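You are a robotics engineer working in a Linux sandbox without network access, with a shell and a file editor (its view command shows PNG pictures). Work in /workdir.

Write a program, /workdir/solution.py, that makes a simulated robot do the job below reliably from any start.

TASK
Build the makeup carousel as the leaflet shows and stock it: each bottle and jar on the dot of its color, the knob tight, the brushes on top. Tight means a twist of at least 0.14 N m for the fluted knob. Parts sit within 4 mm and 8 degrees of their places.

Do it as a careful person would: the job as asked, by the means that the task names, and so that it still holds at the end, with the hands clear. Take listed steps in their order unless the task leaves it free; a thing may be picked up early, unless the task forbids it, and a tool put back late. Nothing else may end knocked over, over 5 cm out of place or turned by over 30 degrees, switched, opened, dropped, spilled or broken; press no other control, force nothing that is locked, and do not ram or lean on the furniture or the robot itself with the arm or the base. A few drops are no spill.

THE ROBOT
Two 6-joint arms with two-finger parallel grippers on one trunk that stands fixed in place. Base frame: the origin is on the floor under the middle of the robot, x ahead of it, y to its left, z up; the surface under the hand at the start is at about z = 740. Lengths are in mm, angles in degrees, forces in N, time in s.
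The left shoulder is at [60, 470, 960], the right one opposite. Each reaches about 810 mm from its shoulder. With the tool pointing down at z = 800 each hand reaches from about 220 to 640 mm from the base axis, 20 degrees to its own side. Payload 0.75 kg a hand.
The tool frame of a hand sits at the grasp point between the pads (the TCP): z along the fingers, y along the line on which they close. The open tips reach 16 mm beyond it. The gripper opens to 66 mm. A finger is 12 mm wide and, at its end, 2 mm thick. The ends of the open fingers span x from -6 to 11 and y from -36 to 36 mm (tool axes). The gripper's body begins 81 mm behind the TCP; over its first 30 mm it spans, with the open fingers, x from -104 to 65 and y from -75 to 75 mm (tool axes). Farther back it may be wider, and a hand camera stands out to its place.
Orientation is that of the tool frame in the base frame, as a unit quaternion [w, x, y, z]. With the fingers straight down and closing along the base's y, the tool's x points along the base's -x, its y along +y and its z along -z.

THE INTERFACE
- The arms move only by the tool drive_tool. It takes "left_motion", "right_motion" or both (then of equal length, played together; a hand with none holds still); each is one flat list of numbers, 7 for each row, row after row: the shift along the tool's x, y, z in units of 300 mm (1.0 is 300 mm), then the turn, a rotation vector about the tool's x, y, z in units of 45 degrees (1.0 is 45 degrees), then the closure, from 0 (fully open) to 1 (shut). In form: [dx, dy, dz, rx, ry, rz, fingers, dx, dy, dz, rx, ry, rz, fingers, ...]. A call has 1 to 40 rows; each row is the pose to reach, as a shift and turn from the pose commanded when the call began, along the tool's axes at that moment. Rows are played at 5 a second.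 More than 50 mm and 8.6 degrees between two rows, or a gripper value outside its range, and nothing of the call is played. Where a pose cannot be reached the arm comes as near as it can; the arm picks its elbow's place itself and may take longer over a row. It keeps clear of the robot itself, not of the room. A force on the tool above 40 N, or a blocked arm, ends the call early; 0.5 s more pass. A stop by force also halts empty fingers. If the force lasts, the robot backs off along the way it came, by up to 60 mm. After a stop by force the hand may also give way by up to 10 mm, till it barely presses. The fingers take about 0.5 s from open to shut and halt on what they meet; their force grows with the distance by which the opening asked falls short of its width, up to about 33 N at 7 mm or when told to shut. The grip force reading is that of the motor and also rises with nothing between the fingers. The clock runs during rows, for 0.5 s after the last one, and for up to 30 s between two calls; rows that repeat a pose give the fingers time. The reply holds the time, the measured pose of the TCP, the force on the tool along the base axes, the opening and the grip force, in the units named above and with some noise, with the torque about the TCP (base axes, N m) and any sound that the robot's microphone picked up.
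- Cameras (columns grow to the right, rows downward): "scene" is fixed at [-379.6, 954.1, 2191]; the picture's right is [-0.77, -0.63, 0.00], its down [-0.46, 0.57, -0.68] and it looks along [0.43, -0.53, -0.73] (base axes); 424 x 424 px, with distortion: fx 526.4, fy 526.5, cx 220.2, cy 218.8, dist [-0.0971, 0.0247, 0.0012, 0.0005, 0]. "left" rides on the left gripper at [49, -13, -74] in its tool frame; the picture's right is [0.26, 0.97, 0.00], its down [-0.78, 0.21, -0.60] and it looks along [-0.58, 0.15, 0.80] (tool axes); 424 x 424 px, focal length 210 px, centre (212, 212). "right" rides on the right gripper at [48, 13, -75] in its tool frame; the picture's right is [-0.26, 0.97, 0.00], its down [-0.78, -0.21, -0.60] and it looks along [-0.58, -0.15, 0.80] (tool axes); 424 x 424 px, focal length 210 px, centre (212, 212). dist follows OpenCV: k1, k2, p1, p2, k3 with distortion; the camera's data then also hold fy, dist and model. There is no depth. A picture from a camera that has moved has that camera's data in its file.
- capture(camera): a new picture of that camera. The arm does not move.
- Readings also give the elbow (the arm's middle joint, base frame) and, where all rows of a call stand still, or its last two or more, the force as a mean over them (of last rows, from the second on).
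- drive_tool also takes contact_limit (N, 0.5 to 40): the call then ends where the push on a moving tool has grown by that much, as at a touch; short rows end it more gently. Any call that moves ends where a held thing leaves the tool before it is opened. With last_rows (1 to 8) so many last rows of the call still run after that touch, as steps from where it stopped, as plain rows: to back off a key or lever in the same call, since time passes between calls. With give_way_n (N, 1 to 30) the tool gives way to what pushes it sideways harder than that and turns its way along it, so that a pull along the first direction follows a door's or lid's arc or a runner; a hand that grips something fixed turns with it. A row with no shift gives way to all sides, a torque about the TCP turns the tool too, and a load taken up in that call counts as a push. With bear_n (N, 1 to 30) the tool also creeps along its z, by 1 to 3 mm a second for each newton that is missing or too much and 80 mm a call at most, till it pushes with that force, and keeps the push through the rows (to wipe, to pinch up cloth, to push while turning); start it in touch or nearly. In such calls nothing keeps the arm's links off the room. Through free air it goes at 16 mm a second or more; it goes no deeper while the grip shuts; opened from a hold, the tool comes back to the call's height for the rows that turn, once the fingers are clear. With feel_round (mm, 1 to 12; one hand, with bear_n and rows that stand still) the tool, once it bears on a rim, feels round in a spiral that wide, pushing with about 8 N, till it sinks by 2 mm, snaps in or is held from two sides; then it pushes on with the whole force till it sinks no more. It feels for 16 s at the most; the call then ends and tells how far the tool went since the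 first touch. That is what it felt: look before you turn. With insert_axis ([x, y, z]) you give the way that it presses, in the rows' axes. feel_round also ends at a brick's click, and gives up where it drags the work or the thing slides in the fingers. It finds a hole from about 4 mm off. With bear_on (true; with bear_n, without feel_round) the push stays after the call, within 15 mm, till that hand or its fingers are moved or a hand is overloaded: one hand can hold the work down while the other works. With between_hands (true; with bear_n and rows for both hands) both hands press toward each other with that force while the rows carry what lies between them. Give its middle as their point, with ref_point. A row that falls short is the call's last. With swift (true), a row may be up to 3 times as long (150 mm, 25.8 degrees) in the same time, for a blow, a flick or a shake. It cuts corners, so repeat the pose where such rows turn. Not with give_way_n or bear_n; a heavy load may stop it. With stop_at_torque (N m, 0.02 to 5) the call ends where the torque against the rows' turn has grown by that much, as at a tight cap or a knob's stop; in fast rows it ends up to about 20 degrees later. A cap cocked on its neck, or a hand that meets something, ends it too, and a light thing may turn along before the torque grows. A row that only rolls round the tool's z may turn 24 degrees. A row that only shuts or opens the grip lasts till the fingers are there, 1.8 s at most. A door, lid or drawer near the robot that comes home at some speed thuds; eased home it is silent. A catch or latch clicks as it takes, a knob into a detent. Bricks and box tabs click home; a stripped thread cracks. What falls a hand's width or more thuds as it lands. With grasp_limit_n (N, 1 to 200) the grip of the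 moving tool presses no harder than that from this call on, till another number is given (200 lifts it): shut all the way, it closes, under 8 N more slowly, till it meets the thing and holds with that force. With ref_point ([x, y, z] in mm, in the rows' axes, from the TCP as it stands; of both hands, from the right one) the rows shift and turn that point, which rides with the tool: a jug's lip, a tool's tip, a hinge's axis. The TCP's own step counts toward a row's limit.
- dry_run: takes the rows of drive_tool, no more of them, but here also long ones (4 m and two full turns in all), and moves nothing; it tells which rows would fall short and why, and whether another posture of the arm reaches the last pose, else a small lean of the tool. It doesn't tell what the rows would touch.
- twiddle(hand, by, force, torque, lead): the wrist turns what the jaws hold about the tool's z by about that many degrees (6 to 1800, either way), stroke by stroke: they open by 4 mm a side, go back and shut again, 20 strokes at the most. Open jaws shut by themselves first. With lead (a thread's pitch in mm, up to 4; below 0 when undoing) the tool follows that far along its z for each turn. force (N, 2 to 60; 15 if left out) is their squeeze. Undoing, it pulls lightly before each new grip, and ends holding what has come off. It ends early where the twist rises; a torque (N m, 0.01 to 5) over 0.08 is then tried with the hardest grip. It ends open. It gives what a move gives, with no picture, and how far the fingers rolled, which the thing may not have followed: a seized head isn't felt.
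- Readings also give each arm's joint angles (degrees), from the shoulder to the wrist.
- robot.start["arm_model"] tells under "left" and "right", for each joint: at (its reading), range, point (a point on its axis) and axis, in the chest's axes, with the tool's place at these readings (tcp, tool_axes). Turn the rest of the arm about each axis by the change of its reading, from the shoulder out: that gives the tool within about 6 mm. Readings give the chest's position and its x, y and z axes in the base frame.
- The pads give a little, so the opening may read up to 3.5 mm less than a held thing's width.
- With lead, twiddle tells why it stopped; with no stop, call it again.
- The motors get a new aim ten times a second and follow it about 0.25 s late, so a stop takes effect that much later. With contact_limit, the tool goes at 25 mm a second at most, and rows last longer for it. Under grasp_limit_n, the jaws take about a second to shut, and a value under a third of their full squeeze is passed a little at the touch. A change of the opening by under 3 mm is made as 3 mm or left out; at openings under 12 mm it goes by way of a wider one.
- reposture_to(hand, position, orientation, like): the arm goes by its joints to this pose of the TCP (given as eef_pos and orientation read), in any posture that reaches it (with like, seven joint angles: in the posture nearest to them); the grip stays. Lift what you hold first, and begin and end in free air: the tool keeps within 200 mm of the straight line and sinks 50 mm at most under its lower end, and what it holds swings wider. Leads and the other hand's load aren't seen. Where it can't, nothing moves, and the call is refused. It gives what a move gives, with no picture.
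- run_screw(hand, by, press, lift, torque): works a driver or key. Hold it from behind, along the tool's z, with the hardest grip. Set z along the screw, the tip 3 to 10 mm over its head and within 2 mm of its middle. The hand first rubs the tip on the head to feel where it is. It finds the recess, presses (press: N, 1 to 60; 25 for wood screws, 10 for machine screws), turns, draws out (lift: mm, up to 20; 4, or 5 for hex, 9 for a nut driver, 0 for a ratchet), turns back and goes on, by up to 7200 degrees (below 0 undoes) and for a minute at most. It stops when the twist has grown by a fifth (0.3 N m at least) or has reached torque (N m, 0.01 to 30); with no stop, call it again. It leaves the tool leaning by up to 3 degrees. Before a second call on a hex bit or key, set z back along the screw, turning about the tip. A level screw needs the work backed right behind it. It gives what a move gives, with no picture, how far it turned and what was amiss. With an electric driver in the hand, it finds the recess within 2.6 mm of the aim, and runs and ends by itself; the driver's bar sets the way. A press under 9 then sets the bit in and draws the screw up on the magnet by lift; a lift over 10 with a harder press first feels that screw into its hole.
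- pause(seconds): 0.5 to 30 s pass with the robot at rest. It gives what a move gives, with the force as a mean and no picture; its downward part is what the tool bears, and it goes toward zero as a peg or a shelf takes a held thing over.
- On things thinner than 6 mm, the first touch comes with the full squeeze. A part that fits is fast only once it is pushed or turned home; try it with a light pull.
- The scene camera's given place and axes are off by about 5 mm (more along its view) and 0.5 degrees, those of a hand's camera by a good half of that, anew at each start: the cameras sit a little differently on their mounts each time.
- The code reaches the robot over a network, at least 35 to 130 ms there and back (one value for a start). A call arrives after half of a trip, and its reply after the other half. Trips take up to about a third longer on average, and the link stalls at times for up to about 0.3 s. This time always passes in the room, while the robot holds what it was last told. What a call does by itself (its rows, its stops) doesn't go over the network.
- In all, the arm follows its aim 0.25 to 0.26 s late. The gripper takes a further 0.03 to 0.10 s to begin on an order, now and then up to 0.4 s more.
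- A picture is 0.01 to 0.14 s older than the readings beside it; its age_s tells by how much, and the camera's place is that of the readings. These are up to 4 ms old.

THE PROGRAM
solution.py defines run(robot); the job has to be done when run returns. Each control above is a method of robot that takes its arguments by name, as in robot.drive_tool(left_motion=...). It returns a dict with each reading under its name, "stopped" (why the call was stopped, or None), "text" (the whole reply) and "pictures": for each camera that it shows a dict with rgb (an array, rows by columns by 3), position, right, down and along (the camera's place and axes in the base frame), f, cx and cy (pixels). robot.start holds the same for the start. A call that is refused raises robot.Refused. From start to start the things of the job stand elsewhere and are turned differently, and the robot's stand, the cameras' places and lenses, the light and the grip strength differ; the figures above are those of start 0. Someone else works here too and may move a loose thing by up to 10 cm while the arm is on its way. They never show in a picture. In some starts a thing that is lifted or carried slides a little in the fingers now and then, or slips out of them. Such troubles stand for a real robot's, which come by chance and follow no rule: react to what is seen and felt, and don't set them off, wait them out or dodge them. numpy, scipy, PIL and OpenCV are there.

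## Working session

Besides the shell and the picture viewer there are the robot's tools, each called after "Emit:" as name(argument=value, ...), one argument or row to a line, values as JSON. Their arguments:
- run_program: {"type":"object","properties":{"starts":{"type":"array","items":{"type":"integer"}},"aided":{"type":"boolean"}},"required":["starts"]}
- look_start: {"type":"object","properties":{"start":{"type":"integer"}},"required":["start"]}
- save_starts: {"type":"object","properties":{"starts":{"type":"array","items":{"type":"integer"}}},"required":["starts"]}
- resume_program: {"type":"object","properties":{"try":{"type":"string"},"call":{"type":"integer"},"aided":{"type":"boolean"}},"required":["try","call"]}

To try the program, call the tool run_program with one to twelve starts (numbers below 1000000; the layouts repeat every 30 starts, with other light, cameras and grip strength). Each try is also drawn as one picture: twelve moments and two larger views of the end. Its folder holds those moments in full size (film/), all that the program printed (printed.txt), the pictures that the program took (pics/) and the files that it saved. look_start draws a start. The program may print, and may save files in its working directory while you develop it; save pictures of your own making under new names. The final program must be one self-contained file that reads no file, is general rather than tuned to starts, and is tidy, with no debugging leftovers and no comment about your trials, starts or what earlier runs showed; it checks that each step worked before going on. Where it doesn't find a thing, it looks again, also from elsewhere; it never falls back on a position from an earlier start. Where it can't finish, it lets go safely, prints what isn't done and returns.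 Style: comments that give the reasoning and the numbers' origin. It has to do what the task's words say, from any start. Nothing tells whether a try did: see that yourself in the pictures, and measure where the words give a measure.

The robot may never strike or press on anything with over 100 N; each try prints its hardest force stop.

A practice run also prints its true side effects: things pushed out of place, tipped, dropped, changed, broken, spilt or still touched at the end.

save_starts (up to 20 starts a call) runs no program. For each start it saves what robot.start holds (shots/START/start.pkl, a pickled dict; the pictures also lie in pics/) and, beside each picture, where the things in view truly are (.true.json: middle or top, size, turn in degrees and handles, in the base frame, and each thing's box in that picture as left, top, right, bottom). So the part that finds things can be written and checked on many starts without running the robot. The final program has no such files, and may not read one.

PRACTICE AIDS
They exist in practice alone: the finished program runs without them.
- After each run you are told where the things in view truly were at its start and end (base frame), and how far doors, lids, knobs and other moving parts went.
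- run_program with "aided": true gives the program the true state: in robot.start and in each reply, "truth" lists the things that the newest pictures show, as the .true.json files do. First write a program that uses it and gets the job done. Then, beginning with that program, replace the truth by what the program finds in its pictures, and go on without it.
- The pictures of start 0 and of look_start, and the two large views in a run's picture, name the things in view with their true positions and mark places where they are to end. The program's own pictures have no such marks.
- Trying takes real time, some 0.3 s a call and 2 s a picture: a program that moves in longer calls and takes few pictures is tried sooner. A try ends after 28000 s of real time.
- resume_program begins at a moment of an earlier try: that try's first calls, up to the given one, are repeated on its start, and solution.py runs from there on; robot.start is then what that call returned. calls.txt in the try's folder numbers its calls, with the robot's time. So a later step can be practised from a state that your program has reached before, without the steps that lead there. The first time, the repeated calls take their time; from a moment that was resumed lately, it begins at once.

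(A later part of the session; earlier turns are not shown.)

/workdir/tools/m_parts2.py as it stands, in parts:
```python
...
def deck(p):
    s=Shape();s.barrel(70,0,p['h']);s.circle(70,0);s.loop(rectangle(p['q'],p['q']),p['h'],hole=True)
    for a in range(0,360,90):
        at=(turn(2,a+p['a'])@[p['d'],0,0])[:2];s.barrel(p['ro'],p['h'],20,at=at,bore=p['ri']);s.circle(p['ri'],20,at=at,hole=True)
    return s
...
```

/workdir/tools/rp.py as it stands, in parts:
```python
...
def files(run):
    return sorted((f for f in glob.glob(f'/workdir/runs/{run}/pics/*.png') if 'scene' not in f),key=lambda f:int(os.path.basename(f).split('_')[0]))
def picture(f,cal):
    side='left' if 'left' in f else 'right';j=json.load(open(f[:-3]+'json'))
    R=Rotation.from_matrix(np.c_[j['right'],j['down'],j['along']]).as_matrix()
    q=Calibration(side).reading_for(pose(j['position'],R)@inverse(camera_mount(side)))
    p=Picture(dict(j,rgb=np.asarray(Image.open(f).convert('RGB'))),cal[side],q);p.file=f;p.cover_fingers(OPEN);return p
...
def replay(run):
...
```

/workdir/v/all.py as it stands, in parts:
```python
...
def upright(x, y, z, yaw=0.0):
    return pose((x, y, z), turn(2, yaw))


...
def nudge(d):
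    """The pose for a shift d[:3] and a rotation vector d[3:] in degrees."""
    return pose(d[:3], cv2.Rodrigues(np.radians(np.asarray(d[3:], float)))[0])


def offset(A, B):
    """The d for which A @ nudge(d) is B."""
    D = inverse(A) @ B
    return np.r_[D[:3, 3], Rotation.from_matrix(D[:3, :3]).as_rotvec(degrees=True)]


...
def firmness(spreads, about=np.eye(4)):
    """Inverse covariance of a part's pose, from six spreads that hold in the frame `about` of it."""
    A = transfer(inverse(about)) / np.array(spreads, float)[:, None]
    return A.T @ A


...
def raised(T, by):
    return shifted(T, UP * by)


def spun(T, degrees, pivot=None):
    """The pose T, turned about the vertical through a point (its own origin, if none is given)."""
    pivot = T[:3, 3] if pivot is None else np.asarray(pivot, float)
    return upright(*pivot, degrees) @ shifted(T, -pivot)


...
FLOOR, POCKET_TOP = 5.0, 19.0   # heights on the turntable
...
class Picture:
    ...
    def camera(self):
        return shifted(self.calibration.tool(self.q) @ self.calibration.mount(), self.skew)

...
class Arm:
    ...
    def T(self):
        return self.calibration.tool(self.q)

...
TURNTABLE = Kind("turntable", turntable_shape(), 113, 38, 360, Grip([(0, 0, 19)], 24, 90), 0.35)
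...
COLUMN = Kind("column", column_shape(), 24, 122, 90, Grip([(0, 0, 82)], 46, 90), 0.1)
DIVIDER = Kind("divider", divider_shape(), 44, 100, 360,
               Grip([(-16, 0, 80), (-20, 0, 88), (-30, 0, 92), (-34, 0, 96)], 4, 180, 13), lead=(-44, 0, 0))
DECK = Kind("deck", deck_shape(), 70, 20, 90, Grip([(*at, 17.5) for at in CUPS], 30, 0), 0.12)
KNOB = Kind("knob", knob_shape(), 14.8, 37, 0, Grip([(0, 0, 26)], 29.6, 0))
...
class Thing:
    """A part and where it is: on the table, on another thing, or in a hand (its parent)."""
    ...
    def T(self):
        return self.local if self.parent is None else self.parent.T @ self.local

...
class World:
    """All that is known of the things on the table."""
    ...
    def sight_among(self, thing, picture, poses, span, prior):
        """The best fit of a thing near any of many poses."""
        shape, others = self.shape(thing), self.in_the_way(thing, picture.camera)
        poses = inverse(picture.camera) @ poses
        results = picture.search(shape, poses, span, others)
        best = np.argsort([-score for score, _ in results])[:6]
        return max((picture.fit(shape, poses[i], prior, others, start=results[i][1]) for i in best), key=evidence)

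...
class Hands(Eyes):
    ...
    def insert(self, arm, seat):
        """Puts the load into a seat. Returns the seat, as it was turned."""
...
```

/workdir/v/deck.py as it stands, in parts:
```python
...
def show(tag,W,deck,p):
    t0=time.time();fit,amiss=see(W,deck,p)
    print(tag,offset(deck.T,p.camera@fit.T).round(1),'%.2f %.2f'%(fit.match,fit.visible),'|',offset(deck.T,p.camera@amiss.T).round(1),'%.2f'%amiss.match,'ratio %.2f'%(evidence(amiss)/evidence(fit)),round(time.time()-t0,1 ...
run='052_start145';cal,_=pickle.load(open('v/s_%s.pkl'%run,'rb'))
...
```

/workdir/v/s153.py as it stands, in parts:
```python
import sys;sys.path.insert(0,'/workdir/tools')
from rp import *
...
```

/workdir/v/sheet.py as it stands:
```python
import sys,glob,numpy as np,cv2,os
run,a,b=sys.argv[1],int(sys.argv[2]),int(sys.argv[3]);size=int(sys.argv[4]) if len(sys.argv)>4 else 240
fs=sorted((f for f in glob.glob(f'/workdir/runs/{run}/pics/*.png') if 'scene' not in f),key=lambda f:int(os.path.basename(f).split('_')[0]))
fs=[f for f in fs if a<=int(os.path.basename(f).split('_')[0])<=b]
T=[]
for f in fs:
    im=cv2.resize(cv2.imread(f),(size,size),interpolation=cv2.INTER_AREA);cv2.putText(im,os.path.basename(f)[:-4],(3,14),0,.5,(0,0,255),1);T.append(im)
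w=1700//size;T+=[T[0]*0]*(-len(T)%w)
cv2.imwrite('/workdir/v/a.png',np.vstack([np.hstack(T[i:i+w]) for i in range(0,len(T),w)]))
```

View /workdir/v/a.png

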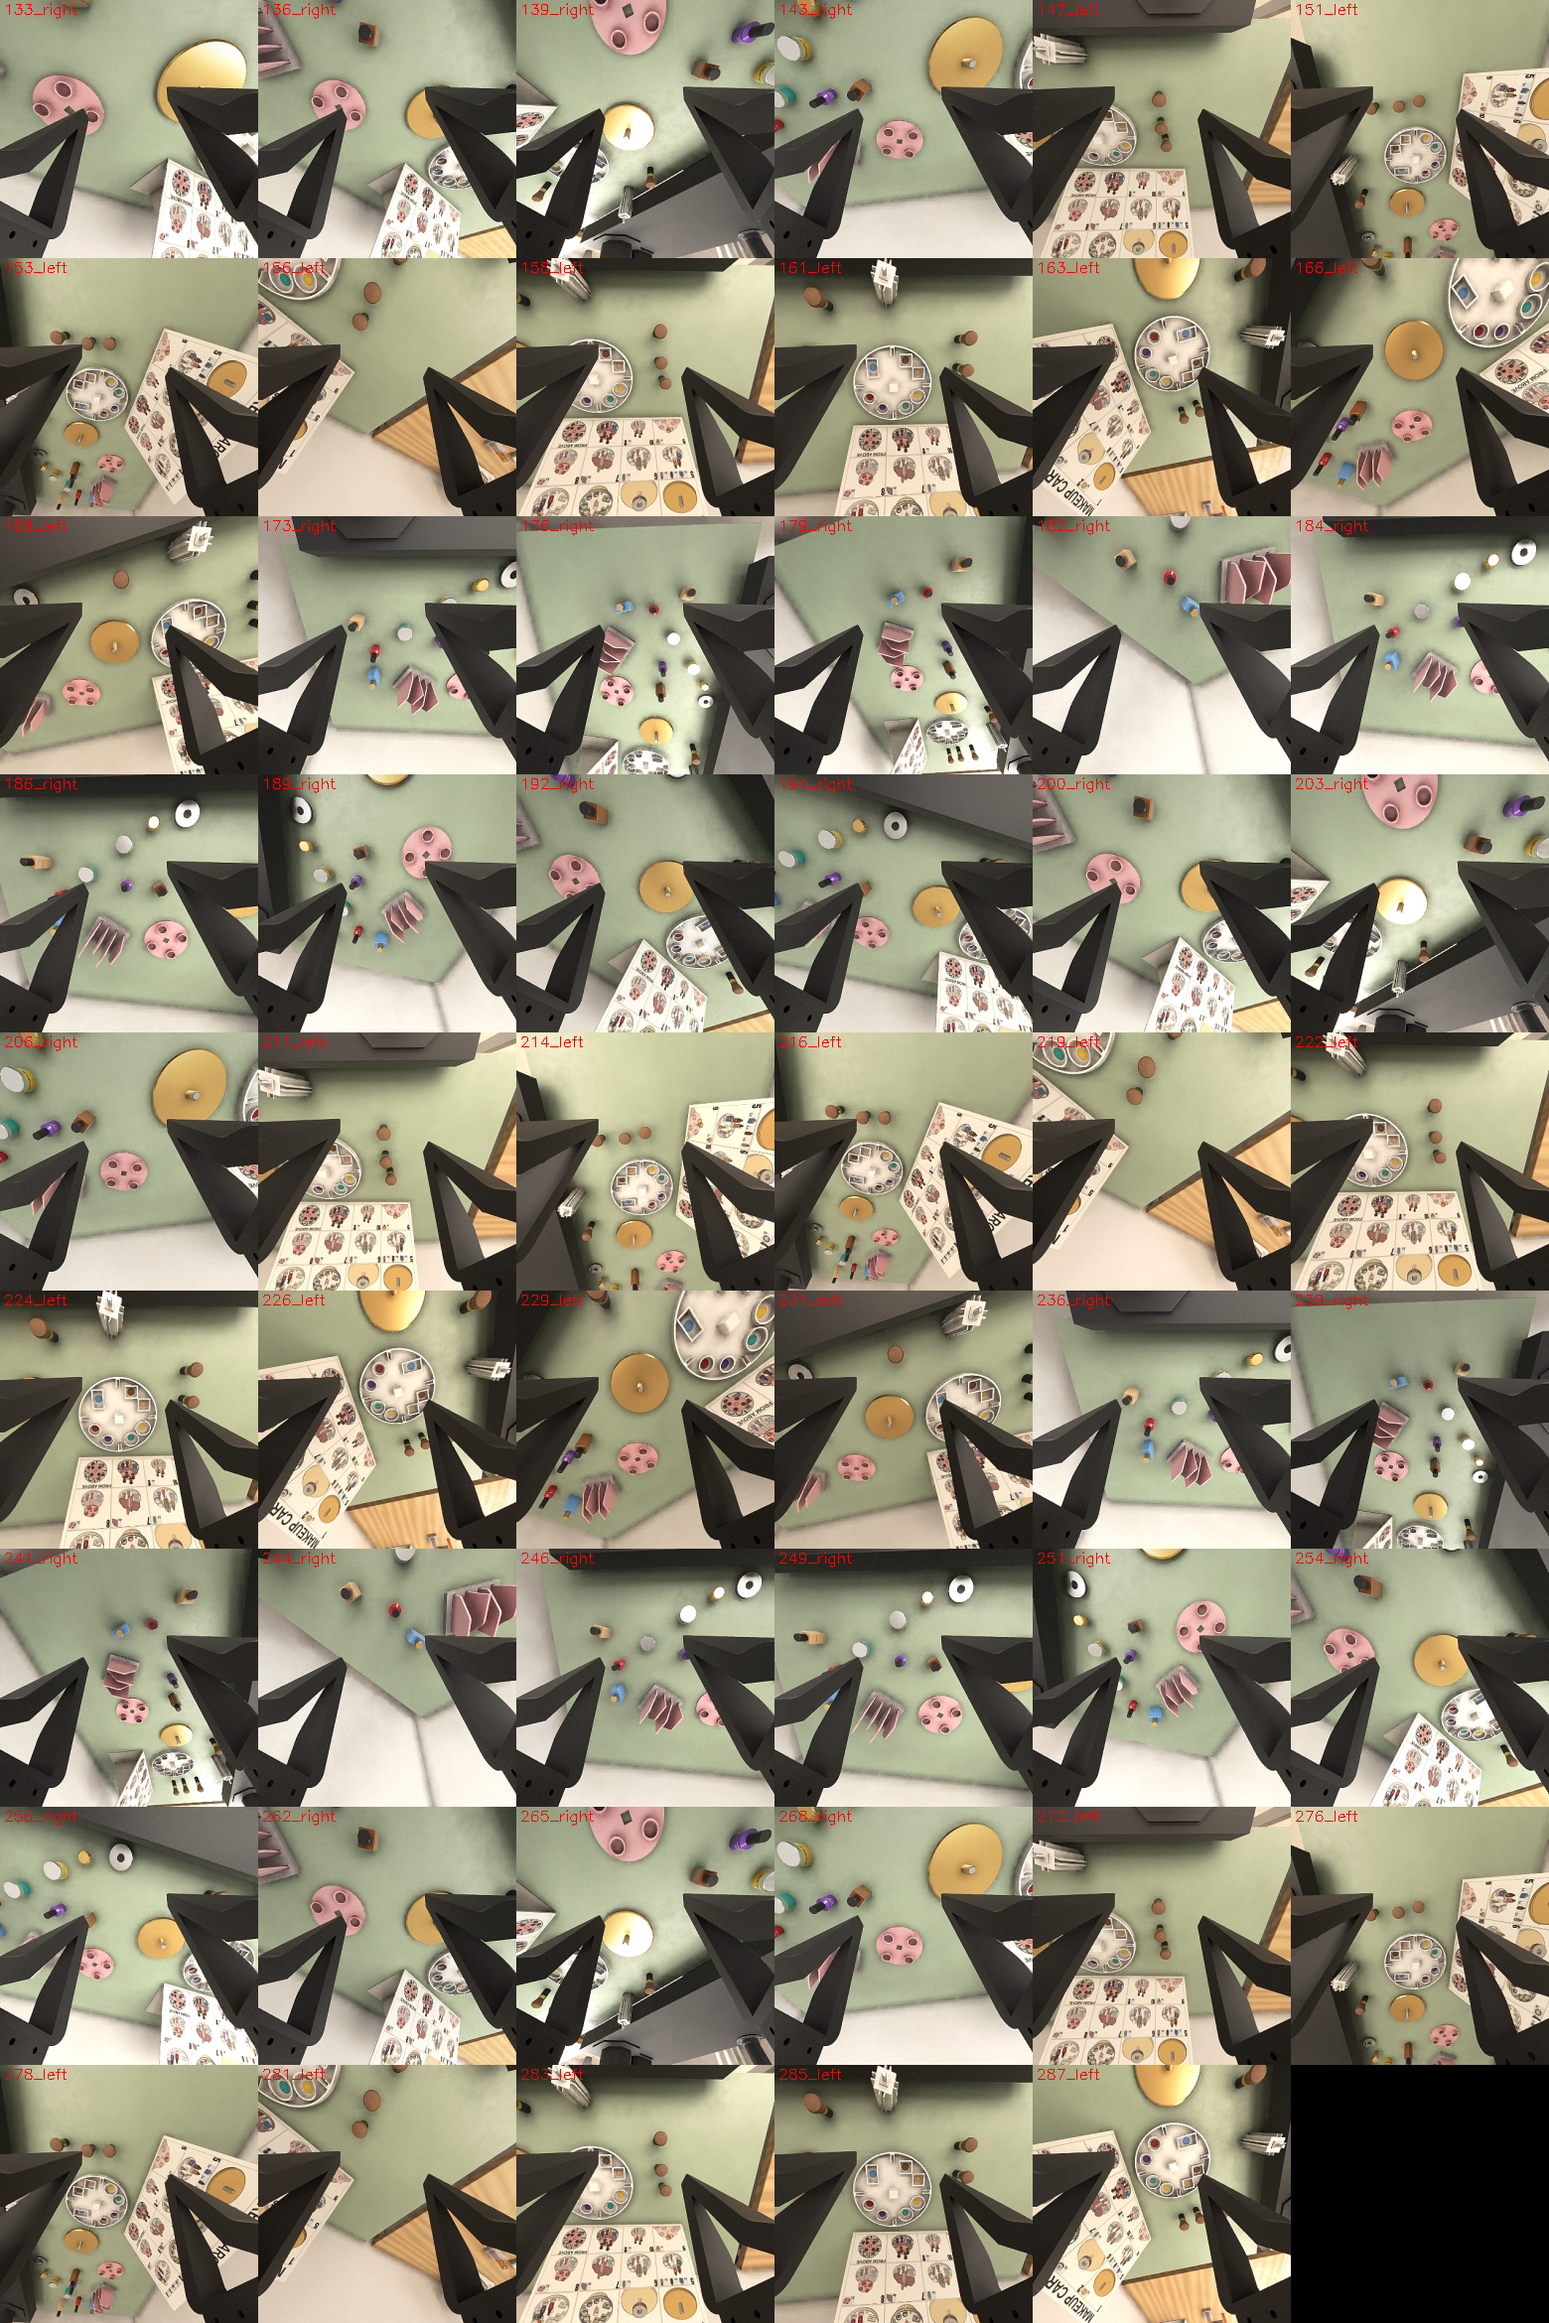

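```bash
cd /workdir && python3 v/sheet.py 056_start153 2100 2190 380 | tail -1
```

```text
(no output)
```

View /workdir/v/a.png

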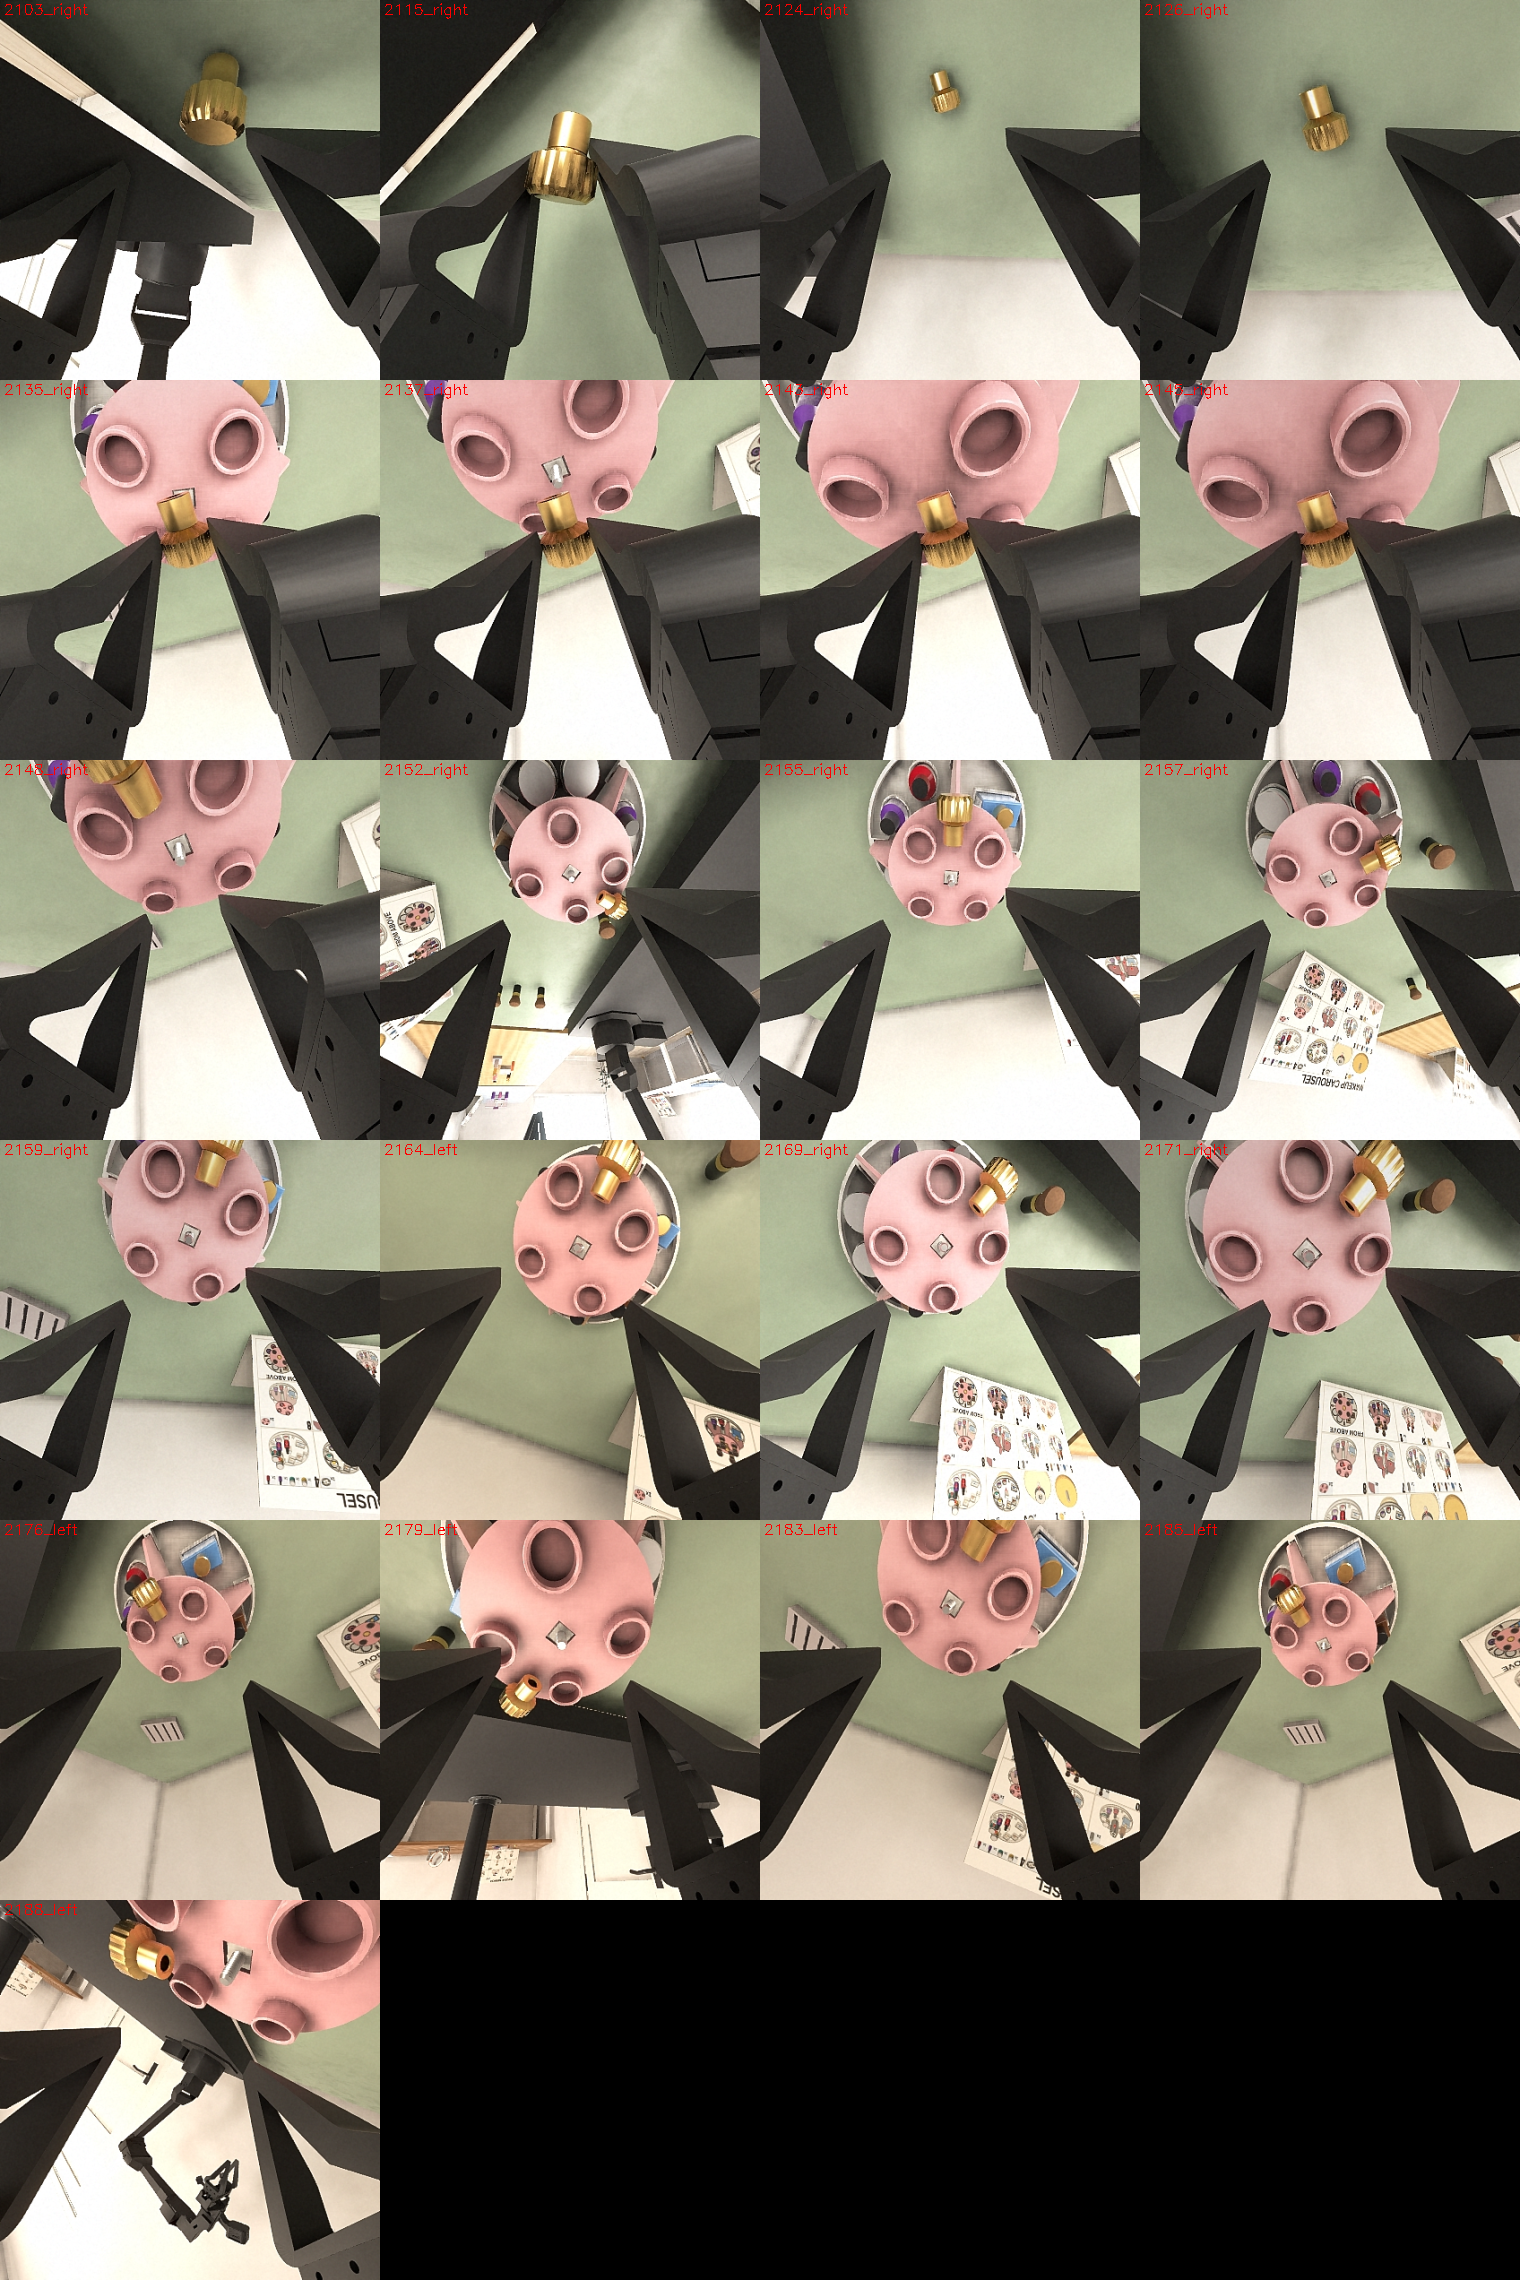

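```bash
cd /workdir && python3 - <<'E'
import glob,os,cv2,numpy as np
for run in ('056_start151','056_start158'):
    fs=sorted(glob.glob(f'runs/{run}/pics/*.png'),key=lambda f:int(os.path.basename(f).split('_')[0]))
    print(run,[os.path.basename(f)[:-4].replace('right','r').replace('left','l') for f in fs[-95:]])
E
```

```text
056_start151 ['724_r', '725_l', '728_l', '739_l', '744_l', '747_l', '753_r', '755_r', '766_l', '767_r', '768_l', '774_l', '784_l', '791_l', '794_l', '799_r', '801_r', '810_r', '816_r', '820_r', '823_r', '828_l', '830_l', '837_l', '841_l', '843_l', '846_l', '850_l', '868_r', '881_r', '883_r', '892_r', '894_r', '897_r', '899_r', '901_r', '903_r', '905_r', '907_r', '909_r', '912_r', '916_r', '922_l', '939_r', '954_r', '967_r', '970_r', '973_r', '975_r', '987_r', '989_r', '994_r', '996_r', '999_r', '1003_r', '1010_l', '1027_r', '1042_r', '1056_r', '1071_r', '1102_r', '1133_r', '1165_r', '1179_r', '1189_l', '1191_l', '1199_l', '1203_l', '1206_l', '1209_l', '1214_l', '1216_l', '1226_l', '1232_l', '1235_l', '1238_l', '1243_l', '1245_l', '1254_l', '1257_l', '1260_l', '1263_l', '1268_l', '1271_l', '1278_l', '1282_l', '1285_l', '1288_l', '1289_l', '1290_r', '1296_r', '1297_l', '1303_l', '1304_r', '1309_r']
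056_start158 ['519_r', '521_r', '536_l', '537_r', '538_l', '542_l', '552_l', '557_l', '560_l', '566_r', '568_r', '577_l', '578_r', '579_l', '585_l', '595_l', '601_l', '604_l', '610_r', '612_r', '623_l', '624_r', '625_l', '631_l', '641_l', '646_l', '649_l', '654_r', '656_r', '666_l', '667_r', '668_l', '674_l', '683_l', '688_l', '691_l', '697_r', '700_r', '711_r', '717_r', '719_r', '722_r', '726_r', '728_r', '736_r', '740_r', '742_r', '746_r', '751_l', '768_r', '782_r', '784_r', '792_r', '796_r', '802_l', '820_r', '834_r', '848_r', '861_r', '875_r', '906_r', '939_r', '953_r', '967_r', '978_l', '980_l', '990_l', '996_l', '999_l', '1002_l', '1006_l', '1008_l', '1016_l', '1022_l', '1025_l', '1028_l', '1032_l', '1034_l', '1044_l', '1050_l', '1053_l', '1056_l', '1060_l', '1062_l', '1069_l', '1075_l', '1078_l', '1081_l', '1082_r', '1088_r', '1089_l', '1096_l', '1097_r', '1102_r', '1103_r']
```

```bash
cd /workdir && python3 v/sheet.py 056_start151 840 1045 300 | tail -1; cp v/a.png v/b.png; python3 v/sheet.py 056_start158 740 840 380 | tail -1
```

```text
(no output)
```

View /workdir/v/b.png

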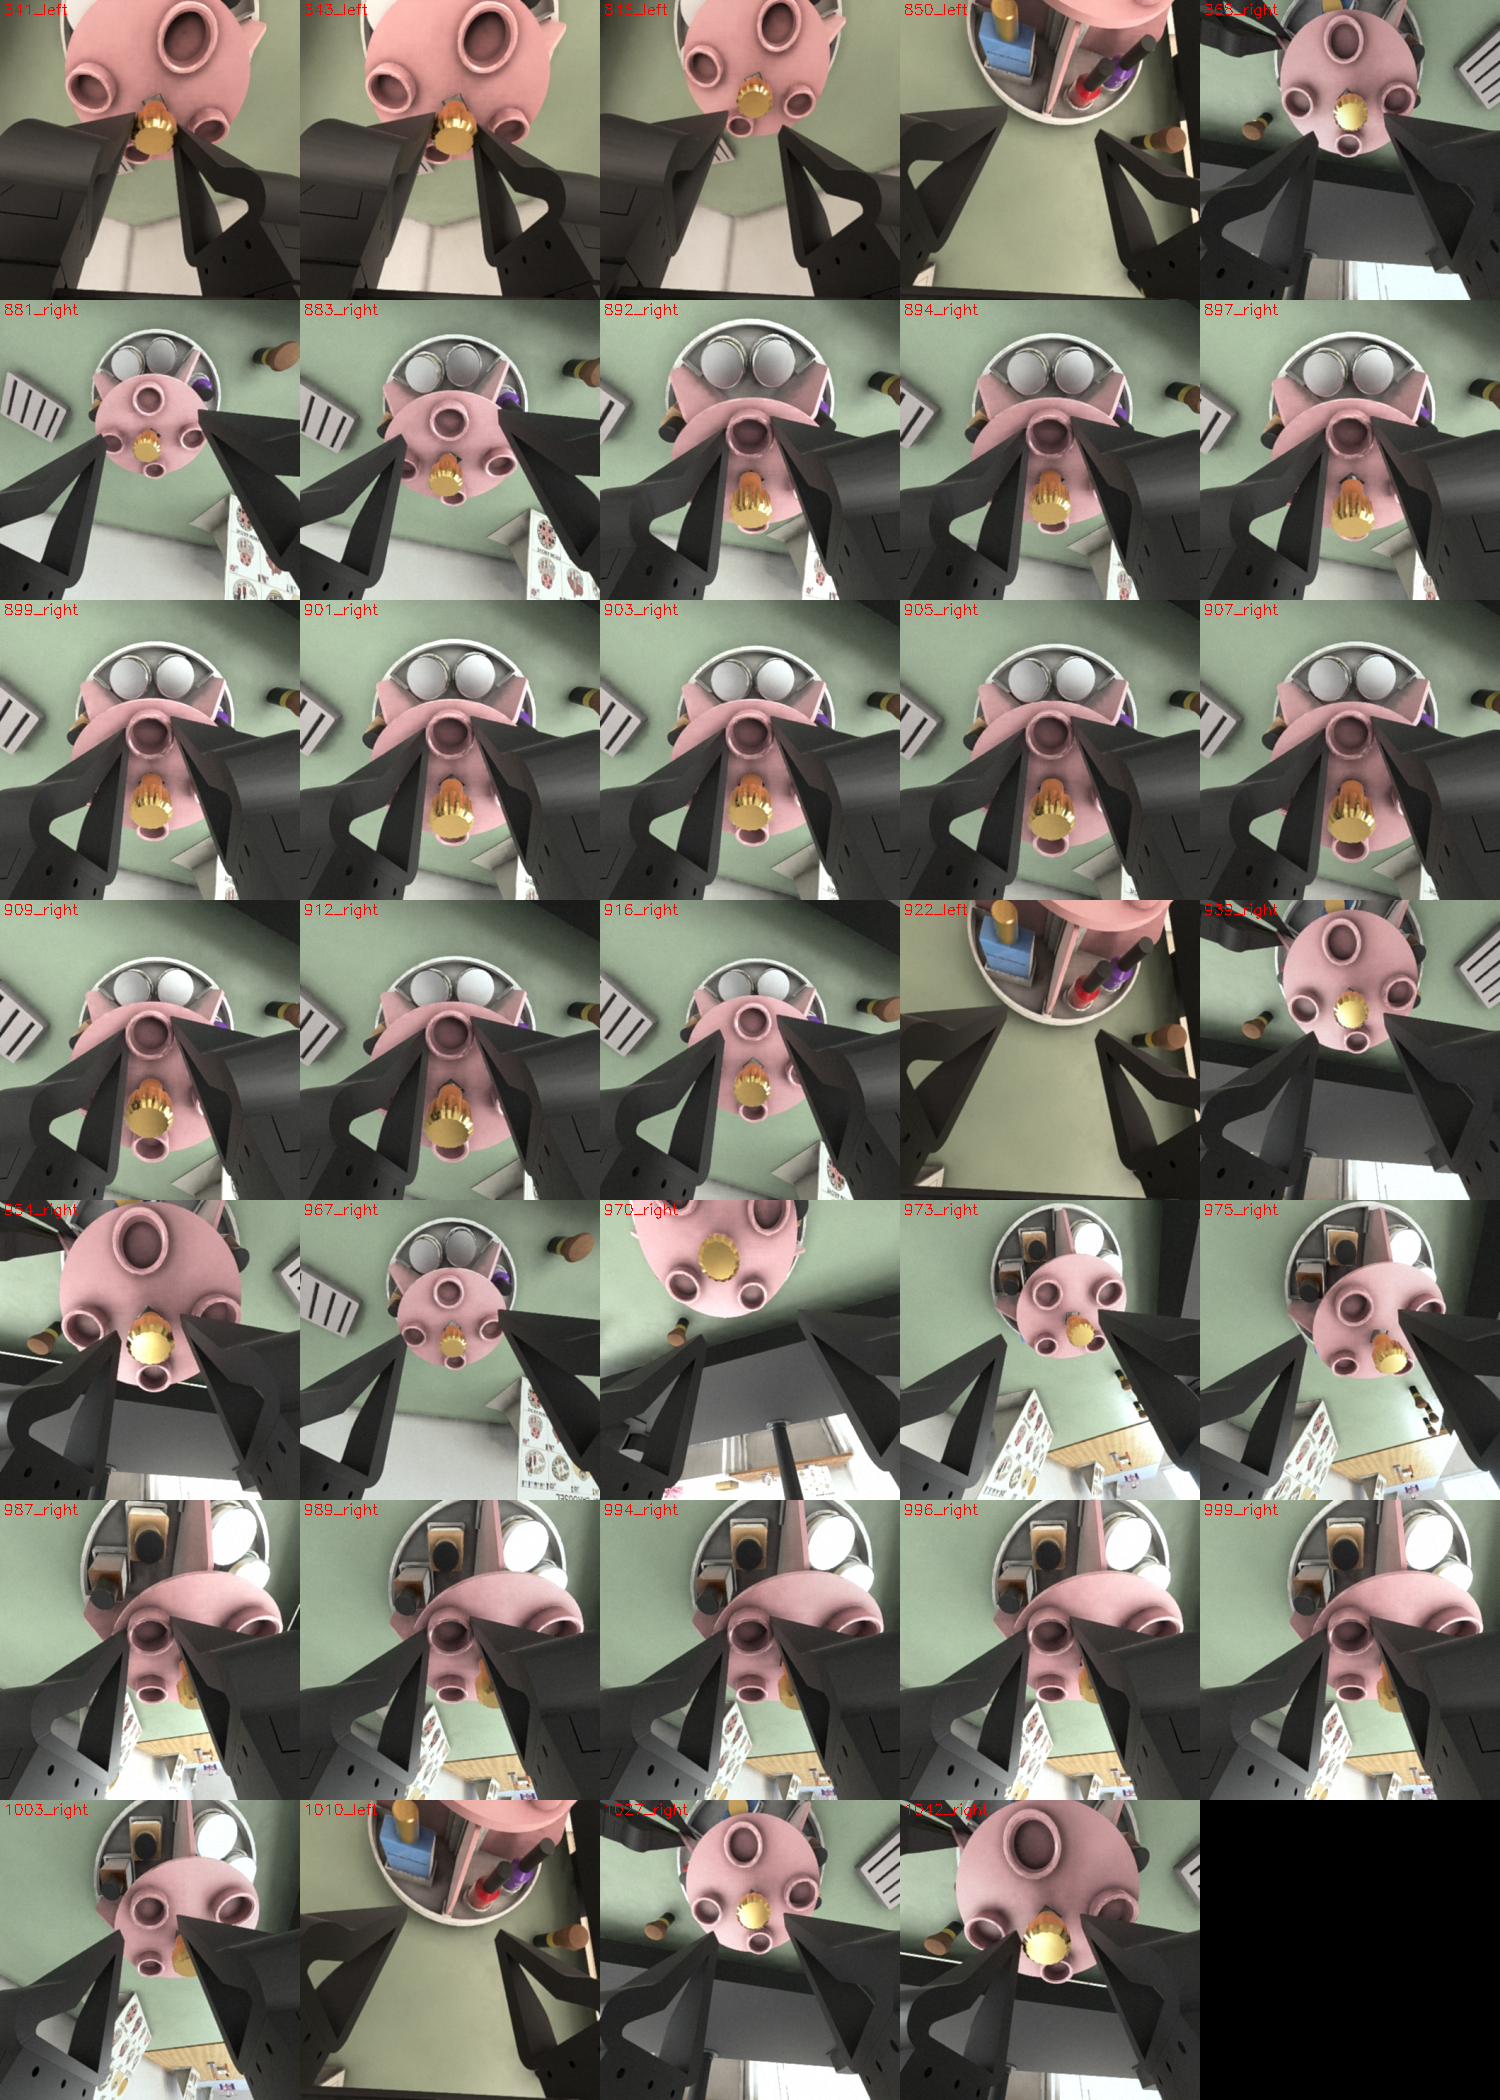

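View /workdir/v/a.png

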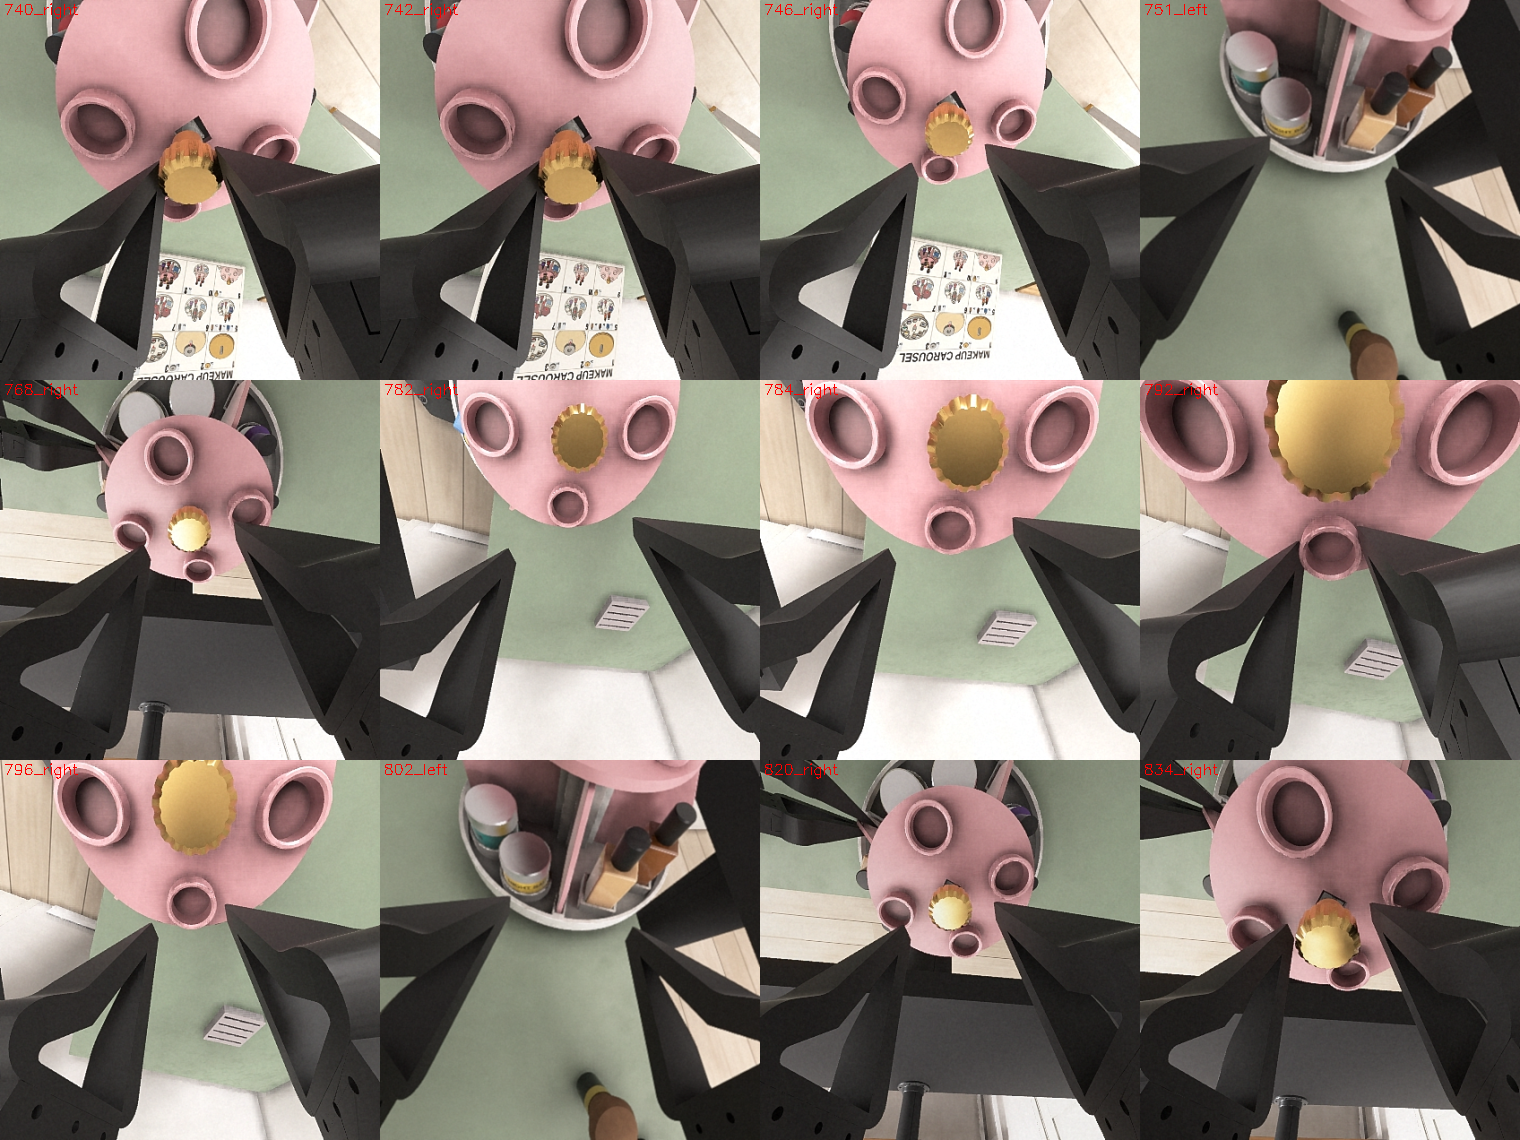

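```bash
cd /workdir && cat > v/deck3.py <<'E'
import sys;sys.path.insert(0,'/workdir/tools')
from rp import *
for run,c,yaw,ks in (('056_start151',(363,-23),158,(846,868,881,916,939,954,967,1003,1027,1042,1056)),('056_start158',(369,-40),-23,(722,736,746,768,782,796,820,834,848))):
    h,P,err=replay(run);cal={a.side:a.calibration for a in h.arms}
    F={int(os.path.basename(f).split('_')[0]):f for f in files(run)}
    W=World();tt=Thing(TURNTABLE,upright(*c,766,yaw));col=Thing(COLUMN,tt.T@upright(0,0,5),tt);deck=Thing(DECK,tt.T@upright(0,0,107),col);knob=Thing(KNOB,deck.T@upright(0,0,13.8),deck)
    W.things=[tt,col,deck,knob]+[Thing(DIVIDER,tt.T@upright(0,0,0,y)@upright(60.5,0,FLOOR),tt) for y in range(0,360,90)]
    for k in ks:
        p=picture(F[k],cal)
        poses=[raised(deck.T,z)@nudge((0,0,0,a,b,c)) for z in (0,4) for a,b,c in itertools.product((-4,0,4),(-4,0,4),range(-24,25,4))]
        f=W.sight_among(deck,p,poses,12,firmness((5,5,4,4,4,5)))
        g=W.sight_among(tt,p,[spun(tt.T,b) for b in range(-12,13,3)],10,firmness((5,5,2,2,2,4)))
        n=W.sight_among(deck,p,[spun(deck.T,b) for b in range(-12,13,3)],10,firmness((5,5,3,.5,.5,4)))
        print(run,k,p.calibration.side[0],'free',offset(deck.T,p.camera@f.T).round(1),'%.2f'%f.match,'level',offset(deck.T,p.camera@n.T)[[0,1,2,5]].round(1),'%.2f'%n.match,'tt',offset(tt.T,p.camera@g.T).round(1),'%.2f %.2f'%(g.match,g.visible))
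E
python3 v/deck3.py
```

```text
056_start151 846 l free [ 6.5 -8.2  0.6  0.2  0.1  4.6] 0.88 level [ 3.2 -7.3 -2.4  7.7] 0.54 tt [ 3.9 -5.9  0.6 -2.9 -2.2  6.9] 0.45 0.15
056_start151 868 r free [ 4.8 -8.5  4.5  3.3 -1.8 -8.8] 0.67 level [ 6.6 -5.   2.5 -7. ] 0.48 tt [ 3.7 -7.5  0.9  0.5 -1.7 -1.4] 0.42 0.20
056_start151 881 r free [ 6.5 -9.8  5.4  5.4  0.3 -3.9] 0.91 level [ 4.7 -9.5  2.7 -1.4] 0.66 tt [ 4.7 -7.3  0.4  0.8 -1.6  5.3] 0.53 0.40
056_start151 916 r free [ 6.5 -7.   1.3  0.1  0.4  3. ] 0.67 level [ 6.2 -6.6  1.3  4.2] 0.59 tt [ 5.  -7.6  0.2  0.2  0.8  2.9] 0.63 0.28
056_start151 939 r free [ 4.6 -7.1  1.7  0.2  0.4  1.4] 0.89 level [ 4.6 -7.1  1.7  1.4] 0.89 tt [ 3.7 -7.1  1.   0.2 -1.1  2.4] 0.48 0.20
056_start151 954 r free [ 5.3 -4.9  6.   3.7 -5.5 -5.6] 0.55 level [ 2.8 -5.  -0.7 -3.5] 0.50 tt [ 3.7 -6.5  0.6 -0.9 -0.7  6. ] 0.45 0.10
056_start151 967 r free [ 5.8 -6.2  2.1 -0.1  0.6 -2.9] 0.91 level [ 5.9 -6.1  2.2 -2.9] 0.90 tt [ 4.3 -7.3  1.2 -0.1  1.2  1.7] 0.56 0.43
056_start151 1003 r free [ 6.2 -7.   3.2  0.9 -0.7  1.7] 0.66 level [ 4.9 -1.9  5.   3.3] 0.50 tt [ 4.7 -8.1  0.9 -2.1 -0.7  2.4] 0.49 0.32
056_start151 1027 r free [ 4.1 -6.9  1.6  0.3  0.4  2.3] 0.91 level [ 4.1 -6.9  1.5  2.3] 0.90 tt [ 2.8 -7.   0.6  0.1 -2.8  1.3] 0.48 0.21
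056_start151 1042 r free [ 3.4 -6.6  0.6 -0.9 -1.6 -0.9] 0.78 level [ 4.2 -5.1 -0.1 -1. ] 0.59 tt [ 2.7 -7.4  0.6  0.7 -2.2  0.9] 0.47 0.09
056_start151 1056 r free [ 3.9 -6.3  1.3 -1.  -0.1 -1. ] 0.77 level [ 3.8 -5.9  1.3 -1.6] 0.68 tt [ 2.4 -7.1  0.8  0.9 -2.3  1.1] 0.47 0.10
056_start158 722 r free [ 3.3  6.2 -0.7 -0.1 -0.4  1.8] 0.84 level [ 3.3  6.3 -0.2  1.7] 0.78 tt [ 3.1  6.4 -0.2  1.7 -0.3  2.6] 0.49 0.26
056_start158 736 r free [ 1.9  6.6  0.7 -0.7 -0.   1.1] 0.65 level [ 1.   4.3  1.  -0.6] 0.62 tt [ 3.4  6.6 -0.5  0.6 -0.  -8.8] 0.86 0.06
056_start158 746 r free [-2.3  5.9  3.2  0.3 -5.6 -1. ] 0.87 level [-0.5  5.9  3.   2.8] 0.68 tt [ 2.8  6.4 -0.4  0.8 -0.5 -7.9] 0.78 0.06
056_start158 768 r free [-1.4  6.1  3.4 -0.3 -5.9 -2.3] 0.88 level [-1.5  6.7 -0.7 -3.4] 0.64 tt [ 3.3  6.  -0.5  0.9 -0.5  2.8] 0.47 0.31
056_start158 782 r free [-1.3  5.8  3.3 -0.2 -5.9 -2.4] 0.93 level [2.5 4.2 1.6 2.9] 0.69 tt [  9.3   1.7   5.9   2.4  -1.5 -12.5] 0.57 0.12
056_start158 796 r free [ 2.6  6.3 -0.5 -0.1 -0.5  3.4] 0.93 level [ 2.6  6.3 -0.5  3.4] 0.94 tt [  0.  -0.   0.  -0.   0. -12.] 0.00 0.00
056_start158 820 r free [ 2.8  6.  -0.5 -0.3 -0.5  1.9] 0.91 level [ 2.8  6.  -0.5  1.9] 0.91 tt [ 4.1  6.1 -0.8 -1.4  2.3  0.5] 0.50 0.31
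056_start158 834 r free [ 3.   5.8 -0.6 -0.4 -0.8  1.7] 0.87 level [ 1.1  5.5 -1.4  2.5] 0.71 tt [ 3.7  5.1 -0.2  0.7  0.3  0.4] 0.43 0.12
056_start158 848 r free [ 2.7  6.1 -0.8 -0.5 -0.4  0.6] 0.88 level [ 2.1  5.6 -0.4  2.4] 0.73 tt [ 3.5  3.  -1.7  1.4  0.2  3. ] 0.38 0.14
```

```bash
cd /workdir && ls runs/056_start152/pics | grep -v json | sort -n | tail -32 | tr '\n' ' '; python3 v/sheet.py 056_start152 455 500 380 | tail -1; grep -n "" runs/056_start152/calls.txt | sed -n 455,475p | cut -d: -f2 | tr '\n' ';'; grep -h "divider slipped" runs/0[3-5]*/printed.txt runs/03[1-9]*/log.txt | wc -l; grep -c "slipped" runs/045*/printed.txt runs/05[126]*/printed.txt | grep -v ":0" | wc -l; grep -h "slipped" runs/045*/printed.txt runs/05[126]*/printed.txt runs/03[3-59]*/log.txt | sed 's/.*: the //' | sort | uniq -c
```

```text
427_right.png 430_right.png 432_right.png 437_right.png 441_right.png 444_right.png 448_right.png 450_right.png 459_right.png 463_right.png 467_right.png 470_right.png 475_left.png 477_left.png 484_left.png 489_left.png 494_left.png 497_left.png 502_right.png 504_right.png 516_right.png 519_right.png 522_right.png 525_right.png 528_right.png 531_right.png 535_right.png 538_right.png 541_right.png 544_right.png 547_right.png 550_right.png 455 772.0 s capture;456 774.0 s drive_tool;457 774.1 s capture;458 775.4 s drive_tool;459 776.6 s drive_tool;460 778.6 s drive_tool;461 779.7 s drive_tool;462 784.9 s drive_tool;463 785.7 s reposture_to;464 786.9 s drive_tool;465 788.5 s drive_tool;466 790.6 s drive_tool;467 792.0 s drive_tool;468 792.1 s capture;469 796.7 s drive_tool;470 797.7 s drive_tool;471 797.7 s capture;472 803.6 s drive_tool;473 804.6 s drive_tool;474 804.6 s capture;475 809.4 s drive_tool;21
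15
      2 column slipped out of the fingers.
      3 deck slipped out of the fingers.
      4 divider slipped out of the fingers.
      2 glide ring slipped out of the fingers.
      3 knob slipped out of the fingers.
      2 perfume slipped out of the fingers.
      2 red lacquer slipped out of the fingers.
      3 teal jar slipped out of the fingers.
      4 turntable slipped out of the fingers.
```

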